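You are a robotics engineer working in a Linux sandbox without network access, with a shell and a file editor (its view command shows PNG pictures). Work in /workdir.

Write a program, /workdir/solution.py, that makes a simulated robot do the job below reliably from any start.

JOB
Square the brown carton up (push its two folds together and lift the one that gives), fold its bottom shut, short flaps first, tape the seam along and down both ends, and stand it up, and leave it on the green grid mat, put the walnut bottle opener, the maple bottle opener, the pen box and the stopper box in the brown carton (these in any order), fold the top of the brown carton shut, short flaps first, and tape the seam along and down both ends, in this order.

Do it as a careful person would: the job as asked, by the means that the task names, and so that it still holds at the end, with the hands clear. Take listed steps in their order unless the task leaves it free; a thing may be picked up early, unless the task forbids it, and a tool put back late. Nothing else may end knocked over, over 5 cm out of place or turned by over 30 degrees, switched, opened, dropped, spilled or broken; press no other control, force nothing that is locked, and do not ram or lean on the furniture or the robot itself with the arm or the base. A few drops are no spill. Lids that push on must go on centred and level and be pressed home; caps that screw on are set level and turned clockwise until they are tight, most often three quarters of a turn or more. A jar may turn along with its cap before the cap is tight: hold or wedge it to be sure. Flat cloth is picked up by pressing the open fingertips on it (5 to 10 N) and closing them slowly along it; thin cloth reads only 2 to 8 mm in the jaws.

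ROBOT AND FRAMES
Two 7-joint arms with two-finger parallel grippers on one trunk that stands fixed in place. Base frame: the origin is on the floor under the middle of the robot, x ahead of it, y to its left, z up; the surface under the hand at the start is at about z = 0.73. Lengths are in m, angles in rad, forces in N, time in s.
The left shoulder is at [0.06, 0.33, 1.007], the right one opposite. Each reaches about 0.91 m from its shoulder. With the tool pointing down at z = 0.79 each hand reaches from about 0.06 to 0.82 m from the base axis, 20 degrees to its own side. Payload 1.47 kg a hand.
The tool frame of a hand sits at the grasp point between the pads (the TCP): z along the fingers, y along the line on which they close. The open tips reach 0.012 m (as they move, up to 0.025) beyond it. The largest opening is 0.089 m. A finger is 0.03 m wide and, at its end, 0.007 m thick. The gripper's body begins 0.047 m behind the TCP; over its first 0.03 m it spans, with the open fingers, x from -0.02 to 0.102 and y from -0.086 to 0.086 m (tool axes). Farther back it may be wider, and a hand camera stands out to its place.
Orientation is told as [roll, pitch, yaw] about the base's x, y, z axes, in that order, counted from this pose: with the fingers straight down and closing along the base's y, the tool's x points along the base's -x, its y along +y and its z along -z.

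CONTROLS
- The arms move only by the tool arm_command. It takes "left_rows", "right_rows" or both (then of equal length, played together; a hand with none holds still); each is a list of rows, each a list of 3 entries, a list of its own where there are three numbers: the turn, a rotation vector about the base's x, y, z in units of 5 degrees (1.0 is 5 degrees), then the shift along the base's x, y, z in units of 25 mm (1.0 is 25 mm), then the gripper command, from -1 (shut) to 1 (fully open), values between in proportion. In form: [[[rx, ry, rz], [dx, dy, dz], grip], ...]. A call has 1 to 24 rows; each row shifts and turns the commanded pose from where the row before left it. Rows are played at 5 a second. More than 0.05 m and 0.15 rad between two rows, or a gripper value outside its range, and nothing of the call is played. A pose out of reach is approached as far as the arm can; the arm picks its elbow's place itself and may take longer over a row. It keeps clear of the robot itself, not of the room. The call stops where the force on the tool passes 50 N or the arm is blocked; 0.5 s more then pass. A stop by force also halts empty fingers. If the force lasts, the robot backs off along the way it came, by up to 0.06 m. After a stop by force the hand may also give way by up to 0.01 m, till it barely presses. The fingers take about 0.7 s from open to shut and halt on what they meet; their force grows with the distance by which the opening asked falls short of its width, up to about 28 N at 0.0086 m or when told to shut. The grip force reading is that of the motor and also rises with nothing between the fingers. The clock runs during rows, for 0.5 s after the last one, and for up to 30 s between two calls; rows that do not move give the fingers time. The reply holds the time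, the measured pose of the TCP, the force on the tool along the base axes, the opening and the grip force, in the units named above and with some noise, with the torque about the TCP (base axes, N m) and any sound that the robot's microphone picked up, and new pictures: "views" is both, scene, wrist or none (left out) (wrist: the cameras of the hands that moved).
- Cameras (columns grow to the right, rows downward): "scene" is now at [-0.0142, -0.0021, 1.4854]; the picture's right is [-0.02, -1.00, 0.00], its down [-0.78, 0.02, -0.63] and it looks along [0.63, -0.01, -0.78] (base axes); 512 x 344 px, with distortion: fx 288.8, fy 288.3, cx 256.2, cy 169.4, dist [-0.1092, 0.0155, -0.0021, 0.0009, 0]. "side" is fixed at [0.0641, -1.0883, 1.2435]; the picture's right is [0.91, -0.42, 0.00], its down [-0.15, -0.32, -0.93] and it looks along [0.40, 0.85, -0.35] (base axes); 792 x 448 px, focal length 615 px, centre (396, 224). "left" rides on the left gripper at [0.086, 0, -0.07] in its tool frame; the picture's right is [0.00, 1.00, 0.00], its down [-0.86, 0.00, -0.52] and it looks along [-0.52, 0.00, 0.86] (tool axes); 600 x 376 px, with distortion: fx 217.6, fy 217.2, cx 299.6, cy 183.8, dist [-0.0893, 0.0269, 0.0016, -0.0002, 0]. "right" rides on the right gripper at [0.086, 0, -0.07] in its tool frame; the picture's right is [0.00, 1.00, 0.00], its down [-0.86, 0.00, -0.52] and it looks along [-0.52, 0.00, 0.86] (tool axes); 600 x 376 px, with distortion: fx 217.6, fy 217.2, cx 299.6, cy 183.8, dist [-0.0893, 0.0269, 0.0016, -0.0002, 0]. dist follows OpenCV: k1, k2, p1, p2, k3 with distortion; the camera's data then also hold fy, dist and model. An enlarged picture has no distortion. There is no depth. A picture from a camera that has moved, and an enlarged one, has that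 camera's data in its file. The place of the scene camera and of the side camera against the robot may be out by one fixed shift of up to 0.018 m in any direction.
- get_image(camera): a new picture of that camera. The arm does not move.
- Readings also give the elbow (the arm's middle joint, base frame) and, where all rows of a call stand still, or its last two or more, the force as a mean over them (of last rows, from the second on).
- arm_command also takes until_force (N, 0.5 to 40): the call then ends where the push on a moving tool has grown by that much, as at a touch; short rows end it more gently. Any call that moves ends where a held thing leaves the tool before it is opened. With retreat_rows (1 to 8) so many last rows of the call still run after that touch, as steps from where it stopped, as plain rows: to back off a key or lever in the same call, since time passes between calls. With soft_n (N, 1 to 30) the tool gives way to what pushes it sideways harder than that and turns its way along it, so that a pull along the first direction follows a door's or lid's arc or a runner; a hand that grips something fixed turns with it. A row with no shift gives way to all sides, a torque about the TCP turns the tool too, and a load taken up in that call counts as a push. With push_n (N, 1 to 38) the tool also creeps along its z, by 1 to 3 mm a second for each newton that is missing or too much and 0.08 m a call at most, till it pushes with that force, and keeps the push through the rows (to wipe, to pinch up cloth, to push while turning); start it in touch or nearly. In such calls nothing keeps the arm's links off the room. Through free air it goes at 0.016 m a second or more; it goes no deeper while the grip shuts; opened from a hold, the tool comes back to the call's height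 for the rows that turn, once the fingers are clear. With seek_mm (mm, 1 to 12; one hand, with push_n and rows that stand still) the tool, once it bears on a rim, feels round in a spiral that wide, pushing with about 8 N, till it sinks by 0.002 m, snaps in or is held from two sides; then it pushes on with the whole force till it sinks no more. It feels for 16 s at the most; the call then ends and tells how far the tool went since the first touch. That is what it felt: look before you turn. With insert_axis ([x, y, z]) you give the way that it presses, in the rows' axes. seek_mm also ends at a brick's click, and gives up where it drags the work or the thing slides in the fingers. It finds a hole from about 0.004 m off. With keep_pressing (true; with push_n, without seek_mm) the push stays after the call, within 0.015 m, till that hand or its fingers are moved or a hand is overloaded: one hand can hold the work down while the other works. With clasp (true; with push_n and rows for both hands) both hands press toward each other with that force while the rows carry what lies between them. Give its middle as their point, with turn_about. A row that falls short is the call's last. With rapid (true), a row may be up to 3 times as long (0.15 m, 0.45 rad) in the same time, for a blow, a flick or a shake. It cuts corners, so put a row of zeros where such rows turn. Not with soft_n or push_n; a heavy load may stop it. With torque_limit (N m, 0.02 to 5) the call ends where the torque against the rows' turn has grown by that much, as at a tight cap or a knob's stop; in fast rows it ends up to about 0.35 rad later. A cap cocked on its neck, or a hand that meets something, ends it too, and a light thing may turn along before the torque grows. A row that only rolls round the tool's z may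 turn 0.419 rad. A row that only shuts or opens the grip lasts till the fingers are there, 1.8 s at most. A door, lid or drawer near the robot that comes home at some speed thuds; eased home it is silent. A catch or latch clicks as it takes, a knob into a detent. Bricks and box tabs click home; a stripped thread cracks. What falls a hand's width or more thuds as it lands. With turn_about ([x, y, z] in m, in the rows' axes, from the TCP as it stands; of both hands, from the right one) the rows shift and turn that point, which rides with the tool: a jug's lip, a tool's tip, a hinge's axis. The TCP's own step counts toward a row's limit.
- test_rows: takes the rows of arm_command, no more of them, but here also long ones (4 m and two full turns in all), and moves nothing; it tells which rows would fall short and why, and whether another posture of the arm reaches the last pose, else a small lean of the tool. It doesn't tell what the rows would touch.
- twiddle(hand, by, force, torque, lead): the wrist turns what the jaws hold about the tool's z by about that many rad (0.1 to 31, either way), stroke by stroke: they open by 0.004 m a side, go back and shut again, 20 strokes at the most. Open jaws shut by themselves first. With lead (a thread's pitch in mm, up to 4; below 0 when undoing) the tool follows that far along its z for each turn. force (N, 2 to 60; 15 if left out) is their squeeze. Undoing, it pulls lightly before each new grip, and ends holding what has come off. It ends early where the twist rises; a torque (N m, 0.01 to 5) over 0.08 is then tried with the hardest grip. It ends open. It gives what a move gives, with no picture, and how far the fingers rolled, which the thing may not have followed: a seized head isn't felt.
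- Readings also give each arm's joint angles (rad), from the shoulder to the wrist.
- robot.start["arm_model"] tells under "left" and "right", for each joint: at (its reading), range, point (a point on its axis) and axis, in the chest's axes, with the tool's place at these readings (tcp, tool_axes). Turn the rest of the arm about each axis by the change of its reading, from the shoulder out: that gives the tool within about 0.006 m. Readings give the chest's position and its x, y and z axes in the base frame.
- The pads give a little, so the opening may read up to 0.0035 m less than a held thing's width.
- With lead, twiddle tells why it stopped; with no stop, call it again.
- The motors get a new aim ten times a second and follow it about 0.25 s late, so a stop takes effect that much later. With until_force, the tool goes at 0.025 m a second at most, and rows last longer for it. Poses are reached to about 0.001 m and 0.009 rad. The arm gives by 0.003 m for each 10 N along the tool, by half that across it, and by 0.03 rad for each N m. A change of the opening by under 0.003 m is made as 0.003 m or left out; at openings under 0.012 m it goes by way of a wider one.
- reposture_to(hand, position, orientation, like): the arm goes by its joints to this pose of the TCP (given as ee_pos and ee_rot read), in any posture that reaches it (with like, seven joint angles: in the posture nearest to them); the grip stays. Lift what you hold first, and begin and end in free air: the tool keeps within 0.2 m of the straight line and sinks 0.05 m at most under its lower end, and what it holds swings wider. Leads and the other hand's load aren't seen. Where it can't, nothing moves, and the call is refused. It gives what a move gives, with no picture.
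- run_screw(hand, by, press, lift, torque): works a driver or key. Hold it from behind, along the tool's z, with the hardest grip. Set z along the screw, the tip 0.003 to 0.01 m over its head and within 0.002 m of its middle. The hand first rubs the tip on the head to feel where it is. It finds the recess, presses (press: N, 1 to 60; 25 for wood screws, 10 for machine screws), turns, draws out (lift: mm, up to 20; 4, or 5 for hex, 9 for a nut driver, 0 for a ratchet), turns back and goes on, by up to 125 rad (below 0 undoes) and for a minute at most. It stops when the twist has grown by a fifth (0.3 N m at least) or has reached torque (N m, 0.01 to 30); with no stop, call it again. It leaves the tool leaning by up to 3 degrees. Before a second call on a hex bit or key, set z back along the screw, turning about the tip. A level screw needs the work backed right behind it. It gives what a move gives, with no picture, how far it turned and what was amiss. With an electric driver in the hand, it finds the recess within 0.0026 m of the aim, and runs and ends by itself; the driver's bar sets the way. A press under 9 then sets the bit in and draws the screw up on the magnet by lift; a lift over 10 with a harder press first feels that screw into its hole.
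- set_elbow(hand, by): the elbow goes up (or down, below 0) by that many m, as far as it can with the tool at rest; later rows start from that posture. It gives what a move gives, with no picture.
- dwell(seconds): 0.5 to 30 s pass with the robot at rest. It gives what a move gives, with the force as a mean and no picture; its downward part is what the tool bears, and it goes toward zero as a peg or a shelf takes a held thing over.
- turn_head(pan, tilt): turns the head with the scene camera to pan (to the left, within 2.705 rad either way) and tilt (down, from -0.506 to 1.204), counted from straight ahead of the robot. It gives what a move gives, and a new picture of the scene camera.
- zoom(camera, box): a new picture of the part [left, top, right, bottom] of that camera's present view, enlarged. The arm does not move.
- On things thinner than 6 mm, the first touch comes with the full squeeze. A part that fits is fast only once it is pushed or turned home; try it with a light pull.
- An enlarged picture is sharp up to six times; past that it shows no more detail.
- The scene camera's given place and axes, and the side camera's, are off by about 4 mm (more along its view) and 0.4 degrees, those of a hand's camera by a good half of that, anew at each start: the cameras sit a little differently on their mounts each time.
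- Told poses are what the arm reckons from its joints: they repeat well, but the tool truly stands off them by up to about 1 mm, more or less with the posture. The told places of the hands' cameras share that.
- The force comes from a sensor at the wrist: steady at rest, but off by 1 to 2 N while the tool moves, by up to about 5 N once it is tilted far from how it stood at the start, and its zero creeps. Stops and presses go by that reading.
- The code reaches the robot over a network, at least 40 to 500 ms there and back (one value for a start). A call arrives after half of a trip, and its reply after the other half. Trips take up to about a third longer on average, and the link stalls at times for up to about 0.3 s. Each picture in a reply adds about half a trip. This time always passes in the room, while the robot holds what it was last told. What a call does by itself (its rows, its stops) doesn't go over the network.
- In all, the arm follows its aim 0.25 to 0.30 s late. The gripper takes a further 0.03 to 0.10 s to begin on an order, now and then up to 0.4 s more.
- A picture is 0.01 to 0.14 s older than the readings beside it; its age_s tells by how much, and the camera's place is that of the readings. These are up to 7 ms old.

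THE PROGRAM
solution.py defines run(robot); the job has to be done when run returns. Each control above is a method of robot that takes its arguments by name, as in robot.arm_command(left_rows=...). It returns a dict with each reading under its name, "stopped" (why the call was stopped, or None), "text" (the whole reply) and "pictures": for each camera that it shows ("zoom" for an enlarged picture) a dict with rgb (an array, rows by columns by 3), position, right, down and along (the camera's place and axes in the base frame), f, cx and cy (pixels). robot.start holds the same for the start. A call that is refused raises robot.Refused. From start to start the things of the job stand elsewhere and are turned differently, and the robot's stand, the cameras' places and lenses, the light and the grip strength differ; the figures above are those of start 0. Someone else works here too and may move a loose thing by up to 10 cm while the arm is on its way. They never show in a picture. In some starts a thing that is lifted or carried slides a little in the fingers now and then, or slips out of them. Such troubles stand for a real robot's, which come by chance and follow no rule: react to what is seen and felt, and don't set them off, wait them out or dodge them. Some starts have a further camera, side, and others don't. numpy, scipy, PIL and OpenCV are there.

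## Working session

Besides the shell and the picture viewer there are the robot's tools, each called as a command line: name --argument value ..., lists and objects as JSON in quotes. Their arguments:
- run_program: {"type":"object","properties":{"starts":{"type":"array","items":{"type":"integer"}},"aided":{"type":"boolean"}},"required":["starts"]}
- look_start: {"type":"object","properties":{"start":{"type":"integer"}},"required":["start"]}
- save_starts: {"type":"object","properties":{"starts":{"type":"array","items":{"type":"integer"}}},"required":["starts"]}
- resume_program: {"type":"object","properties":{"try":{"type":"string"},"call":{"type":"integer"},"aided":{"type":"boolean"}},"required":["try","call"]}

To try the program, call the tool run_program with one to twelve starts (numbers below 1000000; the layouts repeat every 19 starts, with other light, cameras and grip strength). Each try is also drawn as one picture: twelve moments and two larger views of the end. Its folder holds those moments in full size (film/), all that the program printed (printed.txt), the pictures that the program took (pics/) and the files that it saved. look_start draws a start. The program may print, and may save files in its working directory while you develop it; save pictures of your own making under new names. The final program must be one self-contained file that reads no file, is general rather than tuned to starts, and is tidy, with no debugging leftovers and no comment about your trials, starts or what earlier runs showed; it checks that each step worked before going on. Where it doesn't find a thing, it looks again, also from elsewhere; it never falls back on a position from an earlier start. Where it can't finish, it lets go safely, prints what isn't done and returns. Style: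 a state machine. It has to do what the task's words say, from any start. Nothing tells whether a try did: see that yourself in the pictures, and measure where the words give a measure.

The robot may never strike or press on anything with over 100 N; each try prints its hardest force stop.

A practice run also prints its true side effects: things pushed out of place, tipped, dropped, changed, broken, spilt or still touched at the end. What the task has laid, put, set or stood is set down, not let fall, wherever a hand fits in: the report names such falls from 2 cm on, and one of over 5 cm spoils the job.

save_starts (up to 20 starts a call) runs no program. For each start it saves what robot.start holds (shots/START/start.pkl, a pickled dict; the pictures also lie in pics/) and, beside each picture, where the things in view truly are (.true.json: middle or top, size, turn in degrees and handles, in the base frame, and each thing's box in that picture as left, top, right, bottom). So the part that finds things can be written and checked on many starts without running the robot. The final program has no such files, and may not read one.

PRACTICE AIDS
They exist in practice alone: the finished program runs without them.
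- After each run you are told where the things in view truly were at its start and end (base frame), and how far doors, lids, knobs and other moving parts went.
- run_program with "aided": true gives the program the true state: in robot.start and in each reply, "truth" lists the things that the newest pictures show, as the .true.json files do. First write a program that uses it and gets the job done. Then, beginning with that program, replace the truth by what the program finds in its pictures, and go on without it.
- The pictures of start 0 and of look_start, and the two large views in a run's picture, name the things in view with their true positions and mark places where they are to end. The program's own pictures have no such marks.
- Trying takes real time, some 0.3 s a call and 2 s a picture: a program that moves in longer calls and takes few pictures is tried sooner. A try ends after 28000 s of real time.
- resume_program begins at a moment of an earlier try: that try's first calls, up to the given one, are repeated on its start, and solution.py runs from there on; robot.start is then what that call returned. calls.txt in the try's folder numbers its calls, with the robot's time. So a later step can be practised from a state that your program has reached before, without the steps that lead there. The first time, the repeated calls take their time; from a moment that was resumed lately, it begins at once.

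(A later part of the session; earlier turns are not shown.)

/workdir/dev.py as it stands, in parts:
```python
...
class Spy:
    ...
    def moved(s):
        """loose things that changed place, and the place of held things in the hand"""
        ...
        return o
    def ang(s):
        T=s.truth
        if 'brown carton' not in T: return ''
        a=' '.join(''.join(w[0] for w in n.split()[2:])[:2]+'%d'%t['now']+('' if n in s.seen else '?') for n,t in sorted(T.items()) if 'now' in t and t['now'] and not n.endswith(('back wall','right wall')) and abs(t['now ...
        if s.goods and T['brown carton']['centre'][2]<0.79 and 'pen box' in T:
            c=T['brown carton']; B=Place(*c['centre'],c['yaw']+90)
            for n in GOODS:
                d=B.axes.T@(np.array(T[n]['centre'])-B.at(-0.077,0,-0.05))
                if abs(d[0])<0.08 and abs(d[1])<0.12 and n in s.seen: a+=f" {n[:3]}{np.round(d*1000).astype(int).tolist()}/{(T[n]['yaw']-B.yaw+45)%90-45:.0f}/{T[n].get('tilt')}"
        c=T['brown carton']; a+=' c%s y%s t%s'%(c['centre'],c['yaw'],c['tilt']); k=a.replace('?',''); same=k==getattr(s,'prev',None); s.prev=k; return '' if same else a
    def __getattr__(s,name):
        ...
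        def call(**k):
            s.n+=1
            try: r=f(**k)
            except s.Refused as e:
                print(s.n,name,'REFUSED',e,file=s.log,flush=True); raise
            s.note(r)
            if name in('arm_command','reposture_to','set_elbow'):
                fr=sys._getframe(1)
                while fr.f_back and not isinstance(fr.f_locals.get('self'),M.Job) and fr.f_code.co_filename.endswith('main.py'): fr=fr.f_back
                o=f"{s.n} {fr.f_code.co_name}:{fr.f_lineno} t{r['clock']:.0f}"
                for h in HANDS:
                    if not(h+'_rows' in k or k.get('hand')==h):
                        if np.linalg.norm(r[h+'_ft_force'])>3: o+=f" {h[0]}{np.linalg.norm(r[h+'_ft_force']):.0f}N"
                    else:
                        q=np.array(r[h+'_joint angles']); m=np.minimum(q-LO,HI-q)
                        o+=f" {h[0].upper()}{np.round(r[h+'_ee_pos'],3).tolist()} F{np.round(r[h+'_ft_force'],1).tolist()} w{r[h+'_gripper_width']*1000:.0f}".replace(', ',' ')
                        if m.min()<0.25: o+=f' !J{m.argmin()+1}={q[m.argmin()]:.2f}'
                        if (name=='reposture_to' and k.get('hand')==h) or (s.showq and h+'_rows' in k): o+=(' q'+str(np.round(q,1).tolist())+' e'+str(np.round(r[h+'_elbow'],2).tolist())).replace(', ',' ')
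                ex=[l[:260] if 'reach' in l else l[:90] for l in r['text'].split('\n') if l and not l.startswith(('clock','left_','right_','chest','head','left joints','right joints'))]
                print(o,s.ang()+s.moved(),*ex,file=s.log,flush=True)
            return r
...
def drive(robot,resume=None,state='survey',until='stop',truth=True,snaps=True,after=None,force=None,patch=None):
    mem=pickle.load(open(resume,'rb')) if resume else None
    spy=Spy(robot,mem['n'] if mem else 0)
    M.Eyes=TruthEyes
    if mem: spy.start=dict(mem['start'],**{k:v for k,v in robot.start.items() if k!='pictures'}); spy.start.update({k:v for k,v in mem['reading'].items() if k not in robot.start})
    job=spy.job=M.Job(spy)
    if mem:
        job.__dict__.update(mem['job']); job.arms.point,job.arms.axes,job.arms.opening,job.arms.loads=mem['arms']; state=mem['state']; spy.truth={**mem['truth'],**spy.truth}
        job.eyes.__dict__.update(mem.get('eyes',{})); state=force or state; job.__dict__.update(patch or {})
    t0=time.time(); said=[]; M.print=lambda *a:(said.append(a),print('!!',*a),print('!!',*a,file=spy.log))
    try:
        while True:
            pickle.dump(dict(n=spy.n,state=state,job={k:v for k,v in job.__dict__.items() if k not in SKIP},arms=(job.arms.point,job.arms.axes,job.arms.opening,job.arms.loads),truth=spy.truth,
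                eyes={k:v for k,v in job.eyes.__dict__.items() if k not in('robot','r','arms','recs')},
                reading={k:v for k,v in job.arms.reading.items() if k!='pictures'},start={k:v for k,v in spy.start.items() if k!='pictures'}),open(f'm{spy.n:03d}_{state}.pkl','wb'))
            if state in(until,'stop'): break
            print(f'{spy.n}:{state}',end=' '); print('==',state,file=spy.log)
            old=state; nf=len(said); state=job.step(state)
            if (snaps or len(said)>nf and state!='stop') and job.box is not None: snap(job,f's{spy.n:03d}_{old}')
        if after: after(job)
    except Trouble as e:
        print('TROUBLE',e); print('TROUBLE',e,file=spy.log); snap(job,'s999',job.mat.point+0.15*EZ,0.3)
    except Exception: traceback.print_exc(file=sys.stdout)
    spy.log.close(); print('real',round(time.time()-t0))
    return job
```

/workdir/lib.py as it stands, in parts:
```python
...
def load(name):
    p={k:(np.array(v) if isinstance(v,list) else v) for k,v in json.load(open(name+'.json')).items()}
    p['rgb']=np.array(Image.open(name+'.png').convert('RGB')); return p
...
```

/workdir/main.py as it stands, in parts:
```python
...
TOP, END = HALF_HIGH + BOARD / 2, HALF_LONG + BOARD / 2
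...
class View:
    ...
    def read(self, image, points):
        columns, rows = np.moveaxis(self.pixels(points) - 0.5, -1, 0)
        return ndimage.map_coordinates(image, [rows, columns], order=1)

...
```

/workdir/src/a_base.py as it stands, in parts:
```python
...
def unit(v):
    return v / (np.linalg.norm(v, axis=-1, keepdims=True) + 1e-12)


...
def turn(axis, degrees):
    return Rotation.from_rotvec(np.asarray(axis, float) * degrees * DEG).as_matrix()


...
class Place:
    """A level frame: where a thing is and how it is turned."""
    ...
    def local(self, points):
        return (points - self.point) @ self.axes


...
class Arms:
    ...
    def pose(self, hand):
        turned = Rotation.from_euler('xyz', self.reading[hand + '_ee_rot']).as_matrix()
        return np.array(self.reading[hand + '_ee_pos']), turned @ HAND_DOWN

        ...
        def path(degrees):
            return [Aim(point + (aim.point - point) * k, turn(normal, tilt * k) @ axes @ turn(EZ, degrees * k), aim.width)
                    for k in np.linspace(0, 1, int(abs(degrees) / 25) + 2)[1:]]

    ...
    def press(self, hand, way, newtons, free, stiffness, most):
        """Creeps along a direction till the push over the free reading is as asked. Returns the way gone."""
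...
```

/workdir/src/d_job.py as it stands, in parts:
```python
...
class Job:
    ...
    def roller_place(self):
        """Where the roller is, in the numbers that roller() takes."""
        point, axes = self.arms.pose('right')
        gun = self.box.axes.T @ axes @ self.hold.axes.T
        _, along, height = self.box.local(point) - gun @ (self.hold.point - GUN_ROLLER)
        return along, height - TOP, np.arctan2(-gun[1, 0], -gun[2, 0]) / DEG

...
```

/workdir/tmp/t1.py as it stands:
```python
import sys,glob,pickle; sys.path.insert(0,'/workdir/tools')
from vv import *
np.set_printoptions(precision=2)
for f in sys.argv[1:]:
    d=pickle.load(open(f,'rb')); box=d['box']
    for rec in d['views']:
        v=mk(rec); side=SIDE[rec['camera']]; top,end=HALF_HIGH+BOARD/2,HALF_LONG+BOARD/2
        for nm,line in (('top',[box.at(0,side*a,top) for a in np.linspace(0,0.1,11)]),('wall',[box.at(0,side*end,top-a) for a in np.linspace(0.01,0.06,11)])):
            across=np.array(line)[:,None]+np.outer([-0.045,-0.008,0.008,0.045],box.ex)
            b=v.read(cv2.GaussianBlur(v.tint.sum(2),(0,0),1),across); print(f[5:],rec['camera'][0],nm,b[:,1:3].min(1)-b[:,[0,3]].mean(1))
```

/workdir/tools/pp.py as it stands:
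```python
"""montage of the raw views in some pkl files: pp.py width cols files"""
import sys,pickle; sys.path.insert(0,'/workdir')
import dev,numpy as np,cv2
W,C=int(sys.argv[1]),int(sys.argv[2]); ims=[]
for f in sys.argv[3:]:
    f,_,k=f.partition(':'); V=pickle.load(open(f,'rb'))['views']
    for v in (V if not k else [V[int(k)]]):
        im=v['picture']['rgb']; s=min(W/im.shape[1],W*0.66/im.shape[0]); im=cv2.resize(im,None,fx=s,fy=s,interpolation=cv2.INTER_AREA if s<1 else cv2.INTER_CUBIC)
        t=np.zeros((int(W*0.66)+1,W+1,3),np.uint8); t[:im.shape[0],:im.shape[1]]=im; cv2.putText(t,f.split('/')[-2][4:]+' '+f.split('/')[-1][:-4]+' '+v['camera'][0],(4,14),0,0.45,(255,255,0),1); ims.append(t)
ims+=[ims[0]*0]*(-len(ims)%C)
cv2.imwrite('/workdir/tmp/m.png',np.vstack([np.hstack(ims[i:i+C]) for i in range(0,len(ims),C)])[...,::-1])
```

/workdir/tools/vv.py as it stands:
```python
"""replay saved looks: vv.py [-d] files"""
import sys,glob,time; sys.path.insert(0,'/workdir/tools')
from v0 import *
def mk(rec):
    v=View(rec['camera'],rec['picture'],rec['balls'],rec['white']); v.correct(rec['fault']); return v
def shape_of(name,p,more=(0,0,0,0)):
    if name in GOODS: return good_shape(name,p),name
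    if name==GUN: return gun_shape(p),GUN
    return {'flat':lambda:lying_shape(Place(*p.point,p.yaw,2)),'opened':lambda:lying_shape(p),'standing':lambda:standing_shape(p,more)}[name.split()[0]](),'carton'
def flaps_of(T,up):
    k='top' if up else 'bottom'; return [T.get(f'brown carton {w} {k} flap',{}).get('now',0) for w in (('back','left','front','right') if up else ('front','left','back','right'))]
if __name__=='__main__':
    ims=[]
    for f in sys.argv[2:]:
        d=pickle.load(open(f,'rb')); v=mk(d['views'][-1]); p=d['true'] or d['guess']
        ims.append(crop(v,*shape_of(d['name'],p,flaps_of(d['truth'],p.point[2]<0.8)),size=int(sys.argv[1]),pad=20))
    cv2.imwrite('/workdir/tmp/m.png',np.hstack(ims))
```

```bash
cd /workdir
D=runs/057_start52 W=230 tools/lg | sed -n '/^322 /,/^348 /p'; echo; D=runs/057_start52 W=230 tools/lg | sed -n '/^226 /,/^242 /p'; echo;  D=runs/057_start45 W=250 tools/lg | sed -n '/^208 /,/^247 /p'
```

```text
322 last_end:1302 t820 L[0.557 -0.155 0.856] F[-2.0 3.8 11.8] w46 
== down_end
323 down_end:1308 t826 l12N R[0.489 0.148 0.92] F[0.0 0.9 -5.3] w22 bb90 bt90 fb90 ft90 lb89? lt89 lw89? rb89? rt89 r7? c[0.623, -0.135, 0.78] y-79.0 t90
324 down_end:1310 t827 l12N R[0.489 0.146 0.92] F[-1.1 4.1 -5.3] w22  heard: rip
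325 down_end:1311 t830 l12N R[0.489 0.146 0.886] F[-0.6 3.7 -5.1] w22 bb90 bt90 fb90 ft90 lb89? lt89 lw89? rb89? rt89 r7? c[0.623, -0.136, 0.78] y-79.0 t90 heard: rip
326 down_end:1314 t833 l12N R[0.497 0.102 0.939] F[-0.4 2.0 -5.2] w22 
327 down_end:1314 t834 l12N R[0.502 0.076 0.958] F[0.0 2.3 -5.7] w22  heard: snap
== leave_seam
328 leave_seam:1325 t837 l12N R[0.488 0.152 0.988] F[0.0 -0.3 -5.2] w22 
329 leave_seam:1327 t838 L[0.557 -0.154 0.877] F[-0.1 0.0 0.0] w45 r5N 
330 leave_seam:1328 t843 L[0.502 0.329 1.2] F[-0.2 -0.6 0.4] w45 r5N 
331 leave_seam:1330 t848 R[0.652 -0.558 1.063] F[0.1 -0.4 -0.9] w0  [tape in [-239, 176, 47]] heard: thud stopped in row 24 (right hand): the held thing left the tool; the commanded pose is now th
!! leave_seam: the tape gun slipped out of the right hand
== leave_seam
333 leave_seam:1330 t851 R[0.677 -0.591 1.092] F[0.3 -0.4 -1.1] w0  [tape at [673, -550, 759] y74 t0]
== review_gun
334 back_off:870 t853 R[0.677 -0.592 1.092] F[0.3 -0.4 -0.9] w20 
335 back_off:875 t856 R[0.36 -0.56 1.12] F[-0.1 -0.2 -0.4] w20 q[0.1 -0.4 -0.5 1.9 -0.2 1.6 -0.5] e[-0.01 -0.36 1.3] 
   see tape gun scene 1 q0.79 [] err [ 1.1 -1.3] 0.3 sh90
== take_gun
337 take_gun:1240 t861 R[0.624 -0.614 1.051] F[-0.1 -0.3 -0.2] w20 
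338 take_gun:1241 t865 R[0.674 -0.614 0.923] F[0.1 -0.1 -0.1] w20 q[-0.5 0.8 0.1 1.0 -0.1 1.4 1.4] e[0.28 -0.44 1.17] 
339 find_gun_below:1234 t867 R[0.669 -0.57 0.908] F[0.2 -0.3 0.1] w89 
   see tape gun right 1 q0.71 [] err [0.3 1.9] 0.2 sh90
341 take_gun:1246 t871 R[0.674 -0.61 0.822] F[-0.1 -0.3 -0.1] w50 
342 take_gun:1247 t874 R[0.674 -0.611 0.762] F[0.0 -0.4 0.1] w50 
343 take_gun:1249 t877 R[0.674 -0.61 0.762] F[0.7 0.0 0.2] w22 
   hold [-57.3 -16.2  -0.2   0.8   0.7] true [-58.   16.8   3.2] -0.3
345 take_gun:1251 t879 R[0.673 -0.61 0.781] F[0.2 -0.2 -4.0] w22  [tape in [-58, 17, 3]]
346 take_gun:1252 t882 R[0.674 -0.61 0.882] F[0.0 0.1 -4.1] w22 
== put_gun
347 put_gun:1336 t884 R[0.53 -0.541 0.982] F[0.2 -0.2 -4.3] w22 q[-0.4 0.1 -0.1 1.8 0.0 1.2 2.2] e[0.15 -0.37 1.29] 
348 put_gun:1337 t888 R[0.53 -0.543 0.782] F[0.0 -0.2 -4.2] w22 

226 pick:1466 t580 L[0.617 0.078 0.961] F[0.2 -0.4 0.4] w52 q[0.1 0.2 0.4 2.0 -0.3 0.6 0.4] e[0.17 0.3 1.28] 
227 pick:1467 t582 L[0.645 0.064 0.87] F[0.1 -0.1 0.4] w62 
   see pen box left 1 q0.80 [] err [ 0.9 -1.6] 0.2 sh90
229 pick:1473 t585 L[0.669 0.057 0.817] F[0.3 -0.2 0.3] w62 
230 pick:1474 t588 L[0.693 0.05 0.762] F[0.4 -0.5 0.3] w62 
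231 pick:1475 t591 L[0.692 0.05 0.762] F[0.3 -0.5 0.4] w39 
232 pick:1479 t594 L[0.616 0.078 0.964] F[0.5 -0.4 0.4] w8  [pen in [-84, 1, 204]] heard: thud stopped in row 10 (left hand): the held thing left the tool; the commanded pose is now the
!! pick: the pen box slipped out of the left hand
== review_goods
234 back_off:870 t597 L[0.616 0.078 0.964] F[0.0 -0.1 0.3] w28  [pen at [625, 75, 743] y-106 t0]
235 back_off:874 t599 L[0.599 0.082 1.04] F[0.2 -0.1 0.3] w28 
236 back_off:875 t601 L[0.361 0.52 1.12] F[0.2 -0.2 -0.3] w28 q[-0.4 -0.4 -0.1 2.0 -0.1 1.6 -0.5] e[-0.0 0.31 1.3] 
   see pen box scene 1 q0.99 [] err [ 0.9 -1.2] 0.6 sh90
== review_carton
238 back_off:870 t605 L[0.36 0.52 1.12] F[0.1 -0.2 -0.1] w48 R[0.36 -0.56 1.12] F[-0.4 -0.2 -0.1] w80 
239 back_off:875 t606 L[0.36 0.52 1.12] F[0.0 -0.2 -0.2] w48 q[-0.4 -0.4 -0.1 2.0 -0.1 1.6 -0.5] e[-0.0 0.31 1.3] 
240 back_off:875 t607 R[0.36 -0.56 1.12] F[-0.4 -0.2 -0.2] w80 q[0.0 -0.4 -0.5 1.9 -0.2 1.6 -0.5] e[-0.01 -0.36 1.3] 
   see standing carton scene 1 q1.00 [90, 0, -1, -1, 1] err [ 1.5 -1.5] 0.2 sh90
== pick
242 pick:1466 t611 L[0.539 0.104 0.961] F[0.1 -0.1 0.3] w48 q[0.0 -0.0 0.4 2.3 -0.1 0.5 0.3] e[0.09 0.31 1.3] 

208 pick:1466 t474 L[0.456 0.167 0.961] F[0.4 0.3 0.8] w52 q[0.0 -0.4 0.4 2.6 0.1 0.5 0.2] e[-0.01 0.31 1.29] 
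209 pick:1467 t475 L[0.485 0.152 0.869] F[0.3 0.4 0.2] w70 
   see walnut bottle opener left 1 q0.88 [] err [2.4 0.2] 0.5 sh90
211 pick:1473 t477 L[0.51 0.146 0.814] F[0.4 0.1 0.3] w70 
212 pick:1474 t480 L[0.535 0.143 0.761] F[0.3 0.5 1.0] w70 
213 pick:1475 t482 L[0.535 0.144 0.761] F[0.3 0.4 0.9] w43 
214 pick:1479 t484 L[0.456 0.165 0.961] F[0.5 0.2 -0.4] w43  [wal in [8, 1, 26]]
== stow
215 stow:1517 t487 L[0.564 0.182 0.98] F[0.3 0.6 -1.0] w43 q[-0.1 0.0 0.2 2.1 0.6 0.9 -1.5] e[0.13 0.32 1.3] 
   see standing carton scene 1 q0.98 [90, 0, -1, -2, 0] err [ 1.  -0.4] -0.2 sh90
217 stow:1531 t491 L[0.601 -0.166 0.985] F[0.5 0.6 -1.1] w43 
218 stow:1533 t498 L[0.589 -0.168 0.824] F[1.4 0.9 0.0] w43 bb90 fb90 lb89 lw89? rb89 c[0.67, -0.128, 0.78] y-76.0 t90
219 set_down:1494 t499 L[0.588 -0.168 0.824] F[1.2 1.1 -0.2] w43 bb90 fb90 lb89 lw89? rb89 c[0.669, -0.128, 0.78] y-76.0 t90
220 set_down:1495 t500 L[0.588 -0.169 0.816] F[0.7 0.4 -1.2] w43 bb90 fb90 lb89 lw89? rb89 c[0.668, -0.128, 0.78] y-76.0 t90 stopped in row 5 (left hand): the force on the tool changed by as much as was asked; the c
221 stow:1539 t504 L[0.602 -0.165 0.985] F[0.9 0.4 -1.8] w43 
!! stow: the walnut bottle opener met something on its way down
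== review_goods
223 review_goods:915 t505 L[0.602 -0.165 0.981] F[0.5 0.3 -0.8] w43 
== fetch
224 fetch:1506 t508 L[0.458 0.329 0.961] F[0.2 0.5 -0.8] w43 q[-0.2 -0.1 -0.0 2.2 0.4 1.2 -2.1] e[0.07 0.33 1.3] 
225 fetch:1507 t511 L[0.495 0.284 0.8] F[0.3 0.5 -0.7] w43 
226 set_down:1494 t512 L[0.495 0.284 0.8] F[0.3 0.4 -0.8] w43 
227 set_down:1495 t516 L[0.495 0.284 0.761] F[0.3 0.5 0.0] w43  stopped in row 15 (left hand): the force on the tool changed by as much as was asked; the 
228 set_down:1498 t517 L[0.495 0.284 0.761] F[0.2 0.4 -0.1] w52  [wal at [493, 264, 741] y176 t0]
229 fetch:1509 t520 L[0.457 0.33 0.961] F[0.4 0.3 -0.5] w52 
== pick
230 pick:1466 t521 L[0.459 0.329 0.961] F[0.3 0.2 -0.9] w52 q[-0.2 -0.1 -0.0 2.2 0.4 1.2 -2.1] e[0.07 0.33 1.3] 
231 pick:1467 t522 L[0.498 0.334 0.869] F[0.1 0.5 0.1] w70 
   see walnut bottle opener left 1 q0.89 [] err [0.8 0.9] -0.5 sh90
233 pick:1473 t523 L[0.498 0.312 0.815] F[0.3 0.6 -0.5] w70 
234 pick:1474 t526 L[0.495 0.286 0.761] F[0.2 0.5 0.2] w70 
235 pick:1475 t528 L[0.495 0.286 0.761] F[0.5 0.6 0.2] w42 
236 pick:1479 t531 L[0.458 0.332 0.962] F[0.2 0.7 -1.5] w42  [wal in [11, 1, 27]]
== stow
237 stow:1517 t533 L[0.567 0.183 0.98] F[0.1 0.4 -0.9] w42 q[-0.1 0.1 0.2 2.0 0.6 0.9 -1.6] e[0.13 0.32 1.3] 
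   see standing carton scene 1 q0.97 [90, 0, -1, -2, 0] err [0.8 0.5] -0.3 sh90
239 stow:1531 t536 L[0.599 -0.165 0.985] F[0.3 0.7 -1.2] w42 
240 stow:1533 t543 L[0.586 -0.168 0.823] F[0.5 0.8 -0.5] w42 bb90 fb90 lb89 lw89? rb89 c[0.667, -0.129, 0.78] y-76.0 t90
241 set_down:1494 t544 L[0.586 -0.168 0.823] F[0.6 1.1 -1.0] w42 
242 set_down:1495 t547 L[0.585 -0.168 0.803] F[0.2 0.4 -1.0] w42 bb90 fb90 lb89 lw89? rb89 c[0.666, -0.13, 0.78] y-76.0 t90 [map at [584, -194, 748] y18 t0] [sto at [607, -96, 756] y-69 t0] stopped in row 9 (left hand): the force on the tool changed 
243 set_down:1498 t548 L[0.586 -0.168 0.804] F[1.6 0.7 0.1] w51 bb90 fb90 lb89 lw89? rb89 c[0.663, -0.13, 0.78] y-76.0 t90 [wal at [586, -188, 770] y-160 t0]
244 stow:1536 t549 L[0.586 -0.163 0.814] F[0.2 0.4 -0.5] w51 
245 stow:1539 t552 L[0.6 -0.166 0.986] F[0.4 0.5 -0.3] w51 
247 stow:1542 t555 L[0.564 0.183 0.98] F[0.0 0.7 -0.1] w51 
```

```bash
cd /workdir && for r in runs/057*; do echo $r; grep -E "^   (hold|tape|cal)" $r/log.txt | cut -c1-100 | grep -vE "tape (left|right) \[1\. 1\.\]" | awk '/cal/{print;next}{printf "%s %s|",$(NF-1),$NF}END{print ""}'; grep -E "snap" $r/log.txt | sed 's/ t[0-9]* .*heard/ heard/' | tr '\n' ';'; echo; done; ls runs/057_start52/*.png
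```

```text
runs/057_start45
   cal [1.  0.3] -0.23 {'s': [3.9, 1.6, 4.5, 3.7, 0.8, 1.3], 'l': [-1.3, -0.1, 3.4, -0.5, -3.1, 4.9]
2.4] 0.2|2.4] 0.2|2.3] -0.2|] 0.0|3.4] 0.2|2.7] -0.0|
133 down_end:1314 heard: snap;333 down_end:1314 heard: snap, rip;337 leave_seam:1330 heard: snap;
runs/057_start50
   cal [ 0.  -1.4] 0.18 {'s': [-7.7, 0.9, -3.6, -0.9, 4.3, -4.3], 'l': [-2.6, 1.0, 1.2, 2.1, 3.3, -2
3.7] -0.5|3.8] -0.8|3.7] -0.3|3.6] -0.4|3.4] 0.3|4.6] -0.3|
127 down_end:1314 heard: snap;325 down_end:1314 heard: snap, rip, snap, rip;330 leave_seam:1330 heard: snap;
runs/057_start52
   cal [ 0.9 -1.2] 0.04 {'s': [-0.3, 5.5, 1.6, -3.0, -0.4, -12.9], 'l': [-1.1, -1.1, 0.5, -2.2, 2.7,
2.8] -0.0|] -0.2|3.6] -0.4|3.1] -0.1|7.9] -4.6|8.5] -4.5|3.2] -0.3|
133 down_end:1314 heard: snap;327 down_end:1314 heard: snap;
runs/057_start54
   cal [-0.2  1.5] -0.15 {'s': [4.7, -6.4, 3.6, 4.2, 2.6, 4.6], 'l': [1.2, 0.4, -5.8, -4.6, 4.4, -1.
3.4] -0.2|4.8] -0.6|4.2] -0.1|3.8] -0.4|] -0.7|5.3] -0.9|
133 down_end:1314 heard: snap;335 down_end:1314 heard: snap;
runs/057_start56
   cal [0.8 0.2] -0.08 {'s': [4.3, 3.6, -8.2, -4.2, 4.6, 3.5], 'l': [-0.9, -1.0, -0.8, 0.3, -0.1, 0.
2.6] 0.1|2.8] 0.4|2.7] 0.1|3.6] 0.1|] 0.2|3.8] -0.1|
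128 down_end:1314 heard: snap;321 down_end:1311 heard: rip, snap, rip;323 down_end:1314 heard: snap;
runs/057_start59
   cal [ 0.1 -0.3] -0.16 {'s': [-2.2, 0.8, -5.5, 4.6, 4.1, -0.7], 'l': [-1.9, -1.5, -2.6, -2.0, 0.3,
3.8] -0.1|3.3] 0.0|3.8] -0.2|3.4] -0.0|2.8] 0.2|3.4] 0.3|
137 down_end:1314 heard: snap;329 down_end:1314 heard: snap, rip;333 leave_seam:1330 heard: snap;
runs/057_start52/film.png
runs/057_start52/s232_pick.png
runs/057_start52/s331_leave_seam.png
```

```bash
cd /workdir && for s in 56:317:329 50:320:331 59:324:334 45:329:338; do IFS=: read a b c <<< $s; echo "-- $a"; D=runs/057_start$a W=300 tools/lg | sed -n "/^$b /,/^$c /p" | sed -E 's/ bb[0-9]+.* c\[/ c[/' | cut -c1-170; done; python3 tmp/t1.py runs/057_start5[609]/p3*_tape.pkl runs/057_start45/p3*_tape.pkl | grep wall
```

```text
-- 56
317 last_end:1302 t697 L[0.6 -0.152 0.856] F[-3.2 4.7 12.1] w46 
== down_end
318 down_end:1308 t702 l13N R[0.524 0.143 0.919] F[-0.1 0.3 -3.6] w22 c[0.667, -0.132, 0.78] y-77.0 t90
319 down_end:1310 t703 l12N R[0.525 0.142 0.92] F[-0.9 3.1 -3.2] w22 c[0.668, -0.132, 0.78] y-77.0 t90
320 down_end:1310 t704 l11N R[0.524 0.14 0.92] F[-1.2 4.7 -3.2] w22  heard: rip
321 down_end:1311 t707 l11N R[0.524 0.14 0.886] F[-1.1 4.1 -3.2] w22 c[0.668, -0.133, 0.78] y-77.0 t90 heard: rip, snap, rip
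322 down_end:1314 t709 l11N R[0.535 0.096 0.939] F[-0.7 1.9 -3.8] w22 
323 down_end:1314 t711 l11N R[0.54 0.071 0.958] F[-1.1 2.1 -2.7] w22  heard: snap
== leave_seam
324 leave_seam:1325 t713 l11N R[0.523 0.148 0.988] F[-0.1 0.0 -3.2] w22 
325 leave_seam:1327 t714 L[0.6 -0.151 0.876] F[0.8 0.0 -0.4] w45 r4N  stopped in row 3 (left hand): the held thing left the tool; the commanded pose is now the 
326 leave_seam:1327 t715 L[0.599 -0.152 0.875] F[0.9 0.2 -0.4] w45 r3N 
327 leave_seam:1328 t719 L[0.499 0.33 1.2] F[0.9 0.0 -0.1] w45 r4N 
328 leave_seam:1330 t724 R[0.674 -0.557 1.063] F[0.1 0.2 -3.3] w22 
329 leave_seam:1330 t726 R[0.677 -0.592 1.092] F[-0.7 0.5 -3.3] w22 
-- 50
320 last_end:1302 t776 L[0.55 -0.176 0.856] F[-1.7 3.8 13.7] w44 
== down_end
321 down_end:1308 t781 l14N R[0.474 0.124 0.92] F[0.6 -0.3 -3.8] w22 !J6=-1.45 
322 down_end:1310 t783 l14N R[0.474 0.122 0.921] F[0.2 3.0 -3.6] w22 !J6=-1.46 
323 down_end:1310 t784 l14N R[0.474 0.12 0.92] F[0.0 4.3 -3.9] w22 !J6=-1.46 c[0.618, -0.154, 0.78] y-78.0 t90 heard: rip
324 down_end:1311 t787 l13N R[0.473 0.121 0.886] F[-0.2 4.1 -3.7] w22 !J6=-1.48  heard: rip
325 down_end:1314 t789 l13N R[0.485 0.076 0.94] F[0.4 1.6 -4.3] w22 !J6=-1.49  heard: snap, rip, snap, rip
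== leave_seam
326 leave_seam:1325 t791 l14N R[0.474 0.126 0.989] F[0.7 -0.1 -4.3] w22 
327 leave_seam:1327 t793 L[0.549 -0.175 0.875] F[0.7 0.9 0.3] w46 r4N  stopped in row 3 (left hand): the held thing left the tool; the commanded pose is now the 
328 leave_seam:1327 t794 L[0.549 -0.175 0.875] F[0.8 0.8 0.0] w46 r4N 
329 leave_seam:1328 t798 L[0.5 0.33 1.2] F[-0.1 0.2 0.0] w46 r4N 
330 leave_seam:1330 t804 R[0.653 -0.566 1.063] F[1.0 0.0 -4.0] w22  heard: snap
331 leave_seam:1330 t805 R[0.678 -0.592 1.092] F[1.0 -1.0 -4.1] w22 
-- 59
324 last_end:1302 t765 L[0.591 -0.198 0.856] F[-3.4 2.7 11.9] w46 
== down_end
325 down_end:1308 t770 l13N R[0.521 0.103 0.918] F[-1.5 0.4 -3.7] w22 
326 down_end:1310 t771 l12N R[0.522 0.1 0.919] F[-2.3 3.0 -2.9] w22 c[0.661, -0.177, 0.78] y-78.0 t90
327 down_end:1310 t772 l12N R[0.522 0.098 0.919] F[-2.5 4.8 -3.1] w22  heard: rip
328 down_end:1311 t775 l12N R[0.522 0.098 0.885] F[-2.5 4.5 -3.1] w22  heard: rip
329 down_end:1314 t777 l12N R[0.531 0.054 0.938] F[-1.8 2.7 -3.3] w22  heard: snap, rip
== leave_seam
330 leave_seam:1325 t779 l11N R[0.524 0.094 0.966] F[-1.3 0.3 -3.7] w22  right hand out of reach, approached as far as the arm can: row 5 (row 5: the arm would meet the o
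331 leave_seam:1327 t780 L[0.591 -0.197 0.876] F[0.3 -0.7 -0.3] w45 r4N 
332 leave_seam:1328 t785 L[0.498 0.33 1.2] F[0.4 -0.8 -0.1] w45 r4N 
333 leave_seam:1330 t790 R[0.669 -0.576 1.063] F[-1.4 0.3 -2.7] w22  heard: snap
334 leave_seam:1330 t792 R[0.678 -0.593 1.092] F[-0.9 -0.1 -2.8] w22 
-- 45
329 last_end:1302 t748 L[0.594 -0.152 0.856] F[-1.5 2.6 12.5] w46 
== down_end
330 down_end:1308 t753 l12N R[0.514 0.143 0.919] F[-0.6 1.7 -4.0] w22 
331 down_end:1310 t754 l12N R[0.514 0.142 0.92] F[-1.4 4.8 -3.2] w22  heard: rip
332 down_end:1311 t756 l12N R[0.514 0.142 0.886] F[-1.2 4.6 -3.5] w22  heard: rip
333 down_end:1314 t759 l12N R[0.525 0.097 0.939] F[-0.6 1.6 -4.3] w22 c[0.662, -0.131, 0.78] y-77.0 t90 heard: snap, rip
== leave_seam
334 leave_seam:1325 t761 l12N R[0.513 0.148 0.989] F[0.0 0.0 -3.4] w22 
335 leave_seam:1327 t762 L[0.594 -0.152 0.877] F[0.2 0.5 0.3] w45 r4N 
336 leave_seam:1328 t766 L[0.5 0.33 1.2] F[0.2 0.4 0.1] w45 r4N 
337 leave_seam:1330 t772 R[0.675 -0.556 1.063] F[-0.2 -0.1 -3.7] w22  heard: snap
338 leave_seam:1330 t773 R[0.678 -0.591 1.092] F[-0.3 -0.4 -4.0] w22 
057_start50/p346_tape.pkl l wall [0.54 0.53 0.51 0.51 0.51 0.51 0.53 0.56 0.57 0.57 0.61]
057_start50/p349_tape.pkl r wall [0.83 0.86 0.88 0.89 0.88 0.88 0.87 0.89 0.89 0.9  0.87]
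057_start56/p342_tape.pkl l wall [0.64 0.65 0.66 0.66 0.68 0.67 0.8  0.83 0.88 0.86 0.83]
057_start56/p345_tape.pkl r wall [0.81 0.79 0.77 0.8  0.76 0.77 0.81 0.82 0.83 0.85 0.84]
057_start59/p347_tape.pkl l wall [0.43 0.43 0.43 0.42 0.42 0.44 0.51 0.61 0.65 0.67 0.67]
057_start59/p350_tape.pkl r wall [0.76 0.76 0.76 0.75 0.77 0.76 0.8  0.78 0.78 0.78 0.78]
057_start45/p351_tape.pkl l wall [0.8  0.79 0.81 0.82 0.8  0.8  0.83 0.8  0.83 0.81 0.83]
057_start45/p354_tape.pkl r wall [ 0.57  0.57  0.58  0.58  0.56  0.55  0.26  0.01 -0.    0.02  0.37]
```

```bash
cd /workdir && python3 tmp/t1.py runs/057*/p1*_tape.pkl | grep wall; python3 tmp/t1.py runs/057_start5[24]/p3*_tape.pkl | grep wall; D=runs/057_start45 W=300 tools/lg | sed -n "/^101 /,/^117 /p;/^301 /,/^318 /p" | sed -E 's/ bb[0-9]+.* c\[/ c[/' | cut -c1-150; python3 tools/pp.py 600 2 runs/057_start45/p15*_tape.pkl runs/057_start45/p35*_tape.pkl runs/057_start56/p342_tape.pkl runs/057_start50/p346_tape.pkl
```

```text
057_start45/p150_tape.pkl l wall [0.58 0.6  0.6  0.63 0.64 0.66 0.7  0.71 0.73 0.74 0.55]
057_start45/p153_tape.pkl r wall [ 0.77  0.76  0.75  0.74  0.74  0.7   0.27  0.01  0.01 -0.   -0.  ]
057_start50/p145_tape.pkl l wall [0.52 0.51 0.49 0.49 0.51 0.53 0.53 0.55 0.54 0.55 0.39]
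057_start50/p148_tape.pkl r wall [0.64 0.65 0.67 0.7  0.7  0.73 0.74 0.73 0.72 0.75 0.39]
057_start52/p150_tape.pkl l wall [0.46 0.46 0.46 0.46 0.49 0.5  0.5  0.53 0.51 0.53 0.29]
057_start52/p153_tape.pkl r wall [0.77 0.74 0.7  0.78 0.77 0.78 0.76 0.76 0.75 0.78 0.4 ]
057_start54/p150_tape.pkl l wall [0.47 0.45 0.45 0.46 0.49 0.5  0.51 0.53 0.55 0.56 0.3 ]
057_start54/p153_tape.pkl r wall [0.52 0.51 0.52 0.53 0.55 0.58 0.58 0.61 0.61 0.63 0.39]
057_start56/p145_tape.pkl l wall [0.56 0.52 0.55 0.55 0.55 0.59 0.59 0.65 0.59 0.61 0.29]
057_start56/p148_tape.pkl r wall [0.71 0.69 0.73 0.73 0.69 0.73 0.74 0.72 0.72 0.69 0.43]
057_start59/p154_tape.pkl l wall [0.39 0.36 0.36 0.38 0.4  0.46 0.46 0.47 0.43 0.45 0.19]
057_start59/p157_tape.pkl r wall [0.58 0.56 0.57 0.58 0.58 0.6  0.61 0.63 0.64 0.62 0.26]
057_start52/p359_tape.pkl l wall [0.5  0.49 0.49 0.5  0.5  0.51 0.56 0.69 0.74 0.73 0.76]
057_start52/p362_tape.pkl r wall [0.9  0.87 0.87 0.86 0.84 0.84 0.85 0.89 0.84 0.91 0.9 ]
057_start54/p355_tape.pkl l wall [0.6  0.61 0.64 0.65 0.65 0.69 0.75 0.82 0.84 0.82 0.83]
057_start54/p358_tape.pkl r wall [0.79 0.77 0.75 0.78 0.81 0.81 0.82 0.85 0.85 0.84 0.81]
301 first_end:1266 t687 l13N R[0.657 -0.452 0.933] F[-0.1 0.1 -3.9] w22 !J6=-1.54 
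   hold [-61.3 -17.3   0.5   0.2   0.2] true [-57.9  17.8   2.7] -0.0
303 press_flaps:1202 t688 L[0.57 -0.074 0.856] F[-2.3 3.6 15.4] w40 r4N 
304 first_end:1269 t691 l16N R[0.652 -0.43 0.925] F[-0.1 0.1 -3.9] w22 !J6=-1.55 
305 first_end:1271 t692 l16N R[0.651 -0.426 0.924] F[0.1 0.0 -4.0] w22 !J6=-1.55 
306 first_end:1271 t694 l16N R[0.65 -0.423 0.925] F[-0.1 -0.1 -3.9] w22 !J6=-1.55 
307 first_end:1271 t695 l16N R[0.649 -0.419 0.925] F[0.2 -2.0 -3.9] w22 !J6=-1.56  heard: rip
308 first_end:1271 t696 l16N R[0.649 -0.418 0.925] F[0.9 -4.2 -3.5] w22 !J6=-1.56 
309 first_end:1272 t702 l16N R[0.636 -0.358 1.022] F[-0.3 -0.1 -3.9] w22 c[0.662, -0.13, 0.78] y-76.0 t90 heard: rip
310 first_end:1272 t707 l16N R[0.61 -0.252 1.05] F[-0.1 -0.1 -4.0] w22 
311 first_end:1272 t709 l16N R[0.607 -0.239 1.052] F[-0.3 -0.2 -4.0] w22 
312 first_end:1277 t710 l16N R[0.607 -0.239 1.051] F[-0.1 -0.1 -3.9] w22 
313 first_end:1277 t711 l16N R[0.607 -0.238 1.049] F[-0.1 0.1 -3.9] w22 
314 first_end:1277 t713 l16N R[0.607 -0.239 1.047] F[-0.2 0.0 -3.8] w22 c[0.662, -0.13, 0.78] y-77.0 t90
315 first_end:1277 t714 l16N R[0.607 -0.239 1.045] F[0.1 -0.1 -3.9] w22 
316 first_end:1277 t715 l16N R[0.607 -0.239 1.044] F[0.1 -0.2 -1.1] w22 
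317 first_end:1277 t716 l15N R[0.607 -0.239 1.044] F[-0.5 -0.2 2.3] w22  heard: rip
318 first_end:1281 t719 l15N R[0.595 -0.186 1.044] F[0.1 -1.1 3.9] w22  heard: rip, rip
```

View /workdir/tmp/m.png

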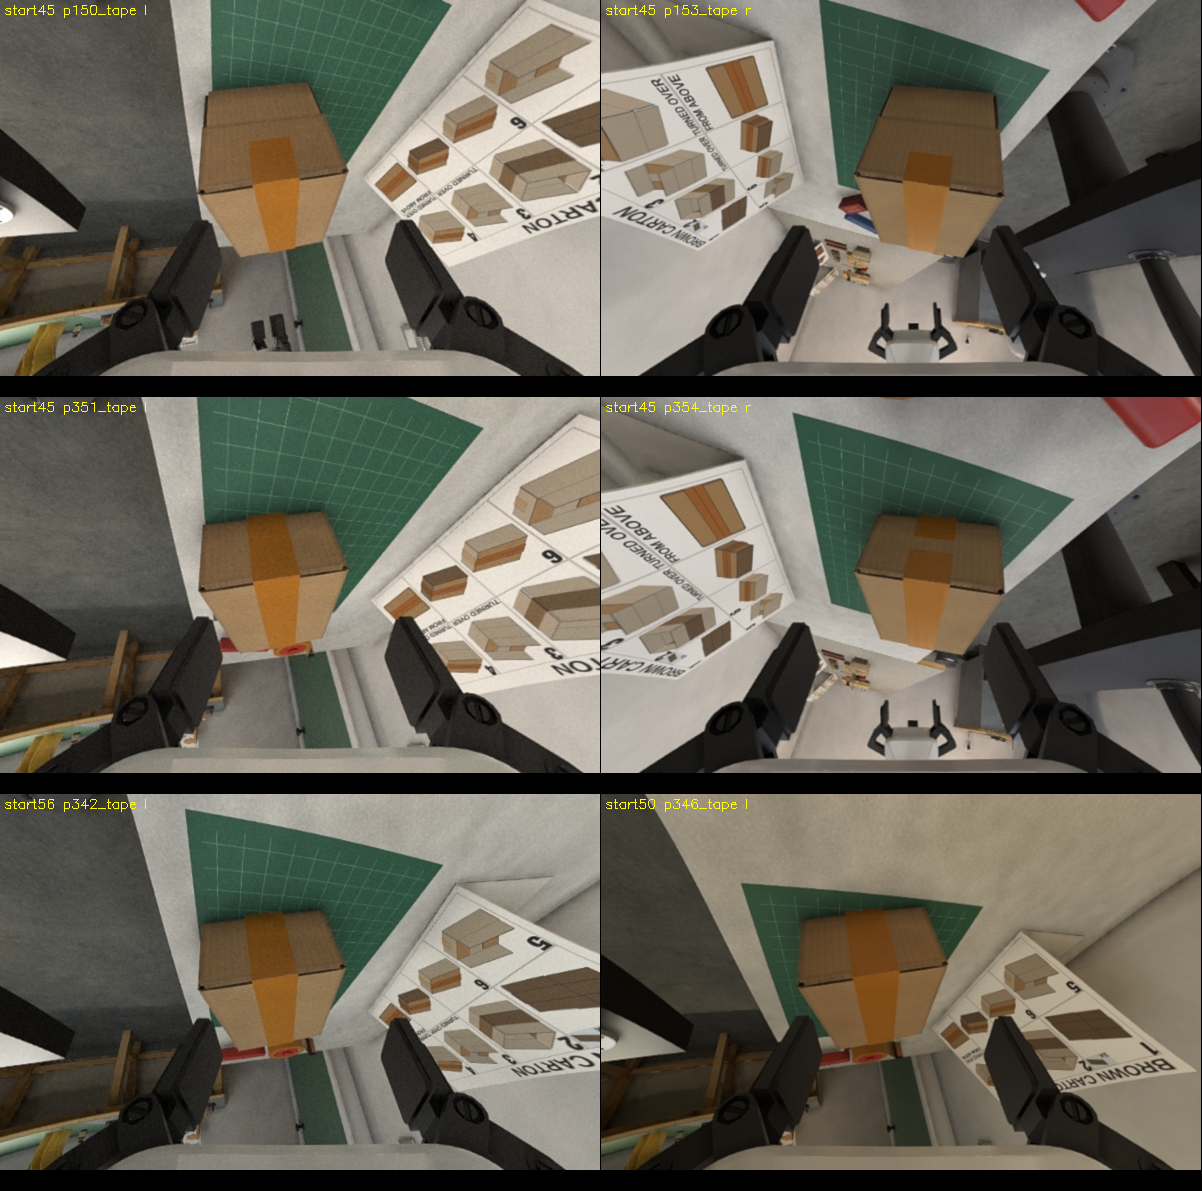

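```bash
cd /workdir && python3 - <<'E'
s=open('dev.py').read()
s=s.replace("    def ang(s):","""    def rol(s):
        J=s.job; t=s.truth.get('red tape gun')
        if not(J and J.hold and 'right' in J.arms.loads and getattr(J,'now','') in('first_end','down_end')): return ''
        old=J.arms.reading; J.arms.reading=s.last; a=J.roller_place(); p,R=J.arms.pose('right'); J.arms.reading=old; o=f' rol {a[0]*1e3:.1f} {a[1]*1e3:.1f} {a[2]:.0f}'
        if 'red tape gun' in s.seen:
            c=np.array(t['centre']); z=-R[:,2]; e=c-np.array(t['handles'][0]); e=unit(e); z=unit(z-e*(z@e)); x=turn(z,-np.degrees(np.arctan2(0.017,0.0875)))@e; y=np.cross(z,x)
            q=J.box.local(c+0.1432*x-0.051*y); o+=f' true {q[1]*1e3:.1f} {(q[2]-TOP)*1e3:.1f} x{q[0]*1e3:.1f}'
        return o
    def ang(s):""")
s=s.replace("print(o,s.ang()+s.moved(),*ex","print(o+s.rol(),s.ang()+s.moved(),*ex")
s=s.replace("old=state; nf=len(said);","old=job.now=state; nf=len(said);")
open('dev.py','w').write(s)
E
tools/py - <<'E'
import pickle,numpy as np,dev
d=pickle.load(open('/workdir/runs/057_start45/m300_first_end.pkl','rb')); t=d['truth']['red tape gun']; print(t)
d=pickle.load(open('/workdir/shots/0/start.pkl','rb'))
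import json,glob
for f in glob.glob('/workdir/shots/0/**/*scene.true.json',recursive=True)[:1]:
    j=json.load(open(f)); print([t for t in (j if isinstance(j,list) else j['things']) if 'gun' in t['name']])
E
cat > solution.py <<'E'
import sys; sys.path.insert(0,'/workdir')
from dev import *
def run(robot): drive(robot,resume='/workdir/runs/057_start45/m300_first_end.pkl',until='turn_over',snaps=False)
E
```

```text
{'name': 'red tape gun', 'centre': [0.684, -0.564, 1.037], 'size': [0.307, 0.125, 0.058], 'yaw': 74.0, 'tilt': 81, 'foot_top_z': [0.881, 1.193], 'handles': [[0.674, -0.617, 1.115]]}
[]
```

```bash
cd /workdir && tools/py - <<'E'
import pickle,numpy as np,dev,glob
for f in glob.glob('/workdir/runs/057*/m*_make_room.pkl'):
    t=pickle.load(open(f,'rb'))['truth']['red tape gun']; print(dev.Place(*t['centre'],t['yaw']).local(np.array(t['handles'][0])))
E
```

```text
[-0.0937 -0.0176  0.    ]
[-0.0929 -0.0168  0.    ]
[-0.0929 -0.0168  0.    ]
[-0.0938 -0.0169  0.    ]
[-0.0928 -0.0173  0.    ]
[-0.0928 -0.0173  0.    ]
[-0.0938 -0.0182  0.    ]
[-0.0938 -0.0182  0.    ]Traceback (most recent call last):
  File "<stdin>", line 3, in <module>
KeyError: 'red tape gun'
```

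```bash
cd /workdir && sed -i 's/np.arctan2(0.017,0.0875)/np.arctan2(0.0173,0.0933)/' dev.py && for r in runs/057*; do echo "-- $r"; grep -E "^[0-9]+ (stow:1533|set_down:149[58]|stow:1536)" $r/log.txt | sed -E 's/ t[0-9]+ L\[[^]]*\]//; s/ bb[0-9]+.* c\[/ c[/; s/stopped.*/STOP/; s/ y-[0-9.]+ t90//; s/\[(map|sto|wal|pen) at [^]]*\][^]]*\]//g; s/, 0.78\]/]/; s/^[0-9]+ //; s/ w[0-9]+//' | tr '\n' ' ' | sed 's/stow:1533/\nIN/g; s/set_down:1495/| dn/g; s/set_down:1498/| rel/g; s/stow:1536/| up/g; s/  */ /g'; echo; done
```

```text
-- runs/057_start45

IN F[0.7 0.5 -0.9] c[0.665, -0.13] | dn F[0.7 0.2 0.0] STOP | rel F[0.9 1.0 -0.4] c[0.662, -0.13] | up F[0.5 0.9 -0.5] c[0.663, -0.129] 
IN F[0.2 0.2 -0.2] 
IN F[0.1 0.2 -0.5] c[0.668, -0.128] | dn F[-0.3 0.0 0.6] c[0.668, -0.128] STOP | rel F[-0.2 -0.7 0.9] c[0.671, -0.128] | up F[0.5 0.0 0.1] 
IN F[1.4 0.9 0.0] c[0.67, -0.128] | dn F[0.7 0.4 -1.2] c[0.668, -0.128] STOP | dn F[0.3 0.5 0.0] STOP | rel F[0.2 0.4 -0.1] 
IN F[0.5 0.8 -0.5] c[0.667, -0.129] | dn F[0.2 0.4 -1.0] c[0.666, -0.13] STOP | rel F[1.6 0.7 0.1] c[0.663, -0.13] | up F[0.2 0.4 -0.5] 
IN F[0.7 0.8 -0.7] | dn F[0.1 0.7 0.5] STOP | rel F[0.2 0.7 -0.1] c[0.661, -0.13] | up F[0.3 0.6 -0.3] 
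-- runs/057_start50

IN F[0.6 -0.2 0.4] c[0.619, -0.152] | dn F[0.7 -0.3 1.3] STOP | rel F[1.4 -0.2 1.0] c[0.616, -0.152] | up F[0.4 -0.2 0.9] c[0.617, -0.152] | dn F[-0.8 0.5 0.4] STOP | rel F[-0.6 0.7 0.0] 
IN F[-0.4 0.7 -0.2] 
IN F[-0.3 0.9 -0.7] | dn F[-0.7 0.5 -0.7] STOP | rel F[-0.8 1.1 0.3] c[0.623, -0.152] | up F[-0.7 1.0 0.6] 
IN F[1.6 -0.6 0.1] c[0.623, -0.153] | dn F[0.1 -0.2 0.0] c[0.621, -0.154] STOP | rel F[1.2 0.0 1.1] c[0.619, -0.155] | up F[0.3 -0.1 0.8] 
IN F[0.3 -0.2 0.6] | dn F[-0.1 -0.2 1.0] STOP | rel F[0.7 -0.4 0.8] c[0.618, -0.155] | up F[0.7 -0.2 0.7] 
-- runs/057_start52

IN F[-0.3 -0.3 -0.8] c[0.62, -0.13] | dn F[-0.3 -0.5 -0.2] STOP | rel F[0.3 0.1 -0.3] c[0.617, -0.13] | up F[-0.3 -0.1 -0.1] c[0.618, -0.13] 
IN F[0.4 -0.3 -0.8] c[0.623, -0.129] 
IN F[0.1 0.0 -0.7] | dn F[0.0 -0.2 0.4] c[0.624, -0.13] STOP | rel F[-0.4 -0.8 0.7] c[0.625, -0.13] | up F[0.2 -0.5 0.1] 
IN F[0.4 0.9 -0.7] | dn F[0.1 0.2 0.3] STOP | rel F[-0.1 0.0 0.0] c[0.621, -0.133] | up F[-0.4 -0.3 0.1] 
IN F[-0.3 -0.2 -0.6] | dn F[-0.5 -0.5 0.3] STOP | rel F[0.0 -0.1 0.0] | up F[-0.5 -0.3 0.3] 
-- runs/057_start54

IN F[-0.5 1.2 -1.8] c[0.615, -0.131] | dn F[-0.3 1.0 -2.2] STOP | rel F[0.5 1.0 -0.6] c[0.612, -0.131] | up F[-0.6 1.2 -1.0] c[0.613, -0.129] 
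IN F[0.3 0.5 -1.3] c[0.618, -0.13] 
IN F[0.2 0.2 -1.4] c[0.619, -0.129] | dn F[0.5 0.2 0.0] STOP | rel F[-0.2 0.3 -0.7] c[0.621, -0.129] | up F[0.4 0.6 -0.9] 
IN F[0.6 1.4 -1.4] c[0.62, -0.13] | dn F[0.3 0.8 -1.0] c[0.619, -0.131] STOP | rel F[0.0 1.2 -1.3] c[0.616, -0.132] | up F[-0.9 1.0 -1.2] c[0.616, -0.133] 
IN F[-0.9 0.9 -1.8] | dn F[-0.7 0.9 -0.5] STOP | rel F[-0.4 1.2 -0.8] c[0.614, -0.133] | up F[-0.9 1.1 -1.4] 
-- runs/057_start56

IN F[0.4 0.2 -0.8] c[0.666, -0.13] | dn F[0.5 0.0 0.2] STOP | rel F[1.0 0.4 -0.3] c[0.664, -0.13] | up F[0.5 0.1 -0.3] 
IN F[0.6 0.3 -1.1] c[0.667, -0.129] 
IN F[0.3 0.5 -1.0] c[0.668, -0.129] | dn F[0.7 0.2 -0.2] STOP | rel F[-0.2 0.1 -0.7] c[0.67, -0.129] | up F[0.7 0.5 0.0] 
IN F[1.3 0.0 -0.8] | dn F[1.0 0.5 0.1] c[0.67, -0.13] STOP | rel F[0.9 0.3 -0.4] c[0.666, -0.13] | up F[0.5 0.3 -0.1] | dn F[0.9 0.3 -0.1] STOP | rel F[0.8 0.1 0.2] 
IN F[0.7 0.1 -0.8] | dn F[0.6 0.0 0.4] STOP | rel F[2.2 0.2 -0.2] c[0.664, -0.131] | up F[0.4 -0.1 -0.1] 
-- runs/057_start59

IN F[0.2 0.7 0.2] c[0.667, -0.173] | dn F[0.2 0.0 1.9] STOP | rel F[0.3 0.5 1.2] c[0.663, -0.173] | up F[-0.1 0.2 1.0] | dn F[0.0 0.6 0.8] STOP | rel F[0.1 0.5 0.8] 
IN F[0.5 -0.7 -0.9] c[0.665, -0.173] 
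IN F[1.2 -1.1 -0.9] c[0.665, -0.173] | dn F[1.1 -1.3 0.3] c[0.666, -0.173] STOP | rel F[0.7 -0.7 -0.8] c[0.668, -0.173] | up F[1.1 -1.0 0.0] 
IN F[1.2 0.7 0.5] c[0.667, -0.173] | dn F[1.1 0.3 1.0] c[0.666, -0.174] STOP | rel F[0.9 0.3 0.9] c[0.663, -0.175] | up F[0.1 -0.1 0.6] 
IN F[0.3 -0.4 0.2] | dn F[0.5 0.2 1.1] STOP | rel F[1.7 1.2 0.3] c[0.661, -0.176] | up F[0.4 0.7 0.6] 
```

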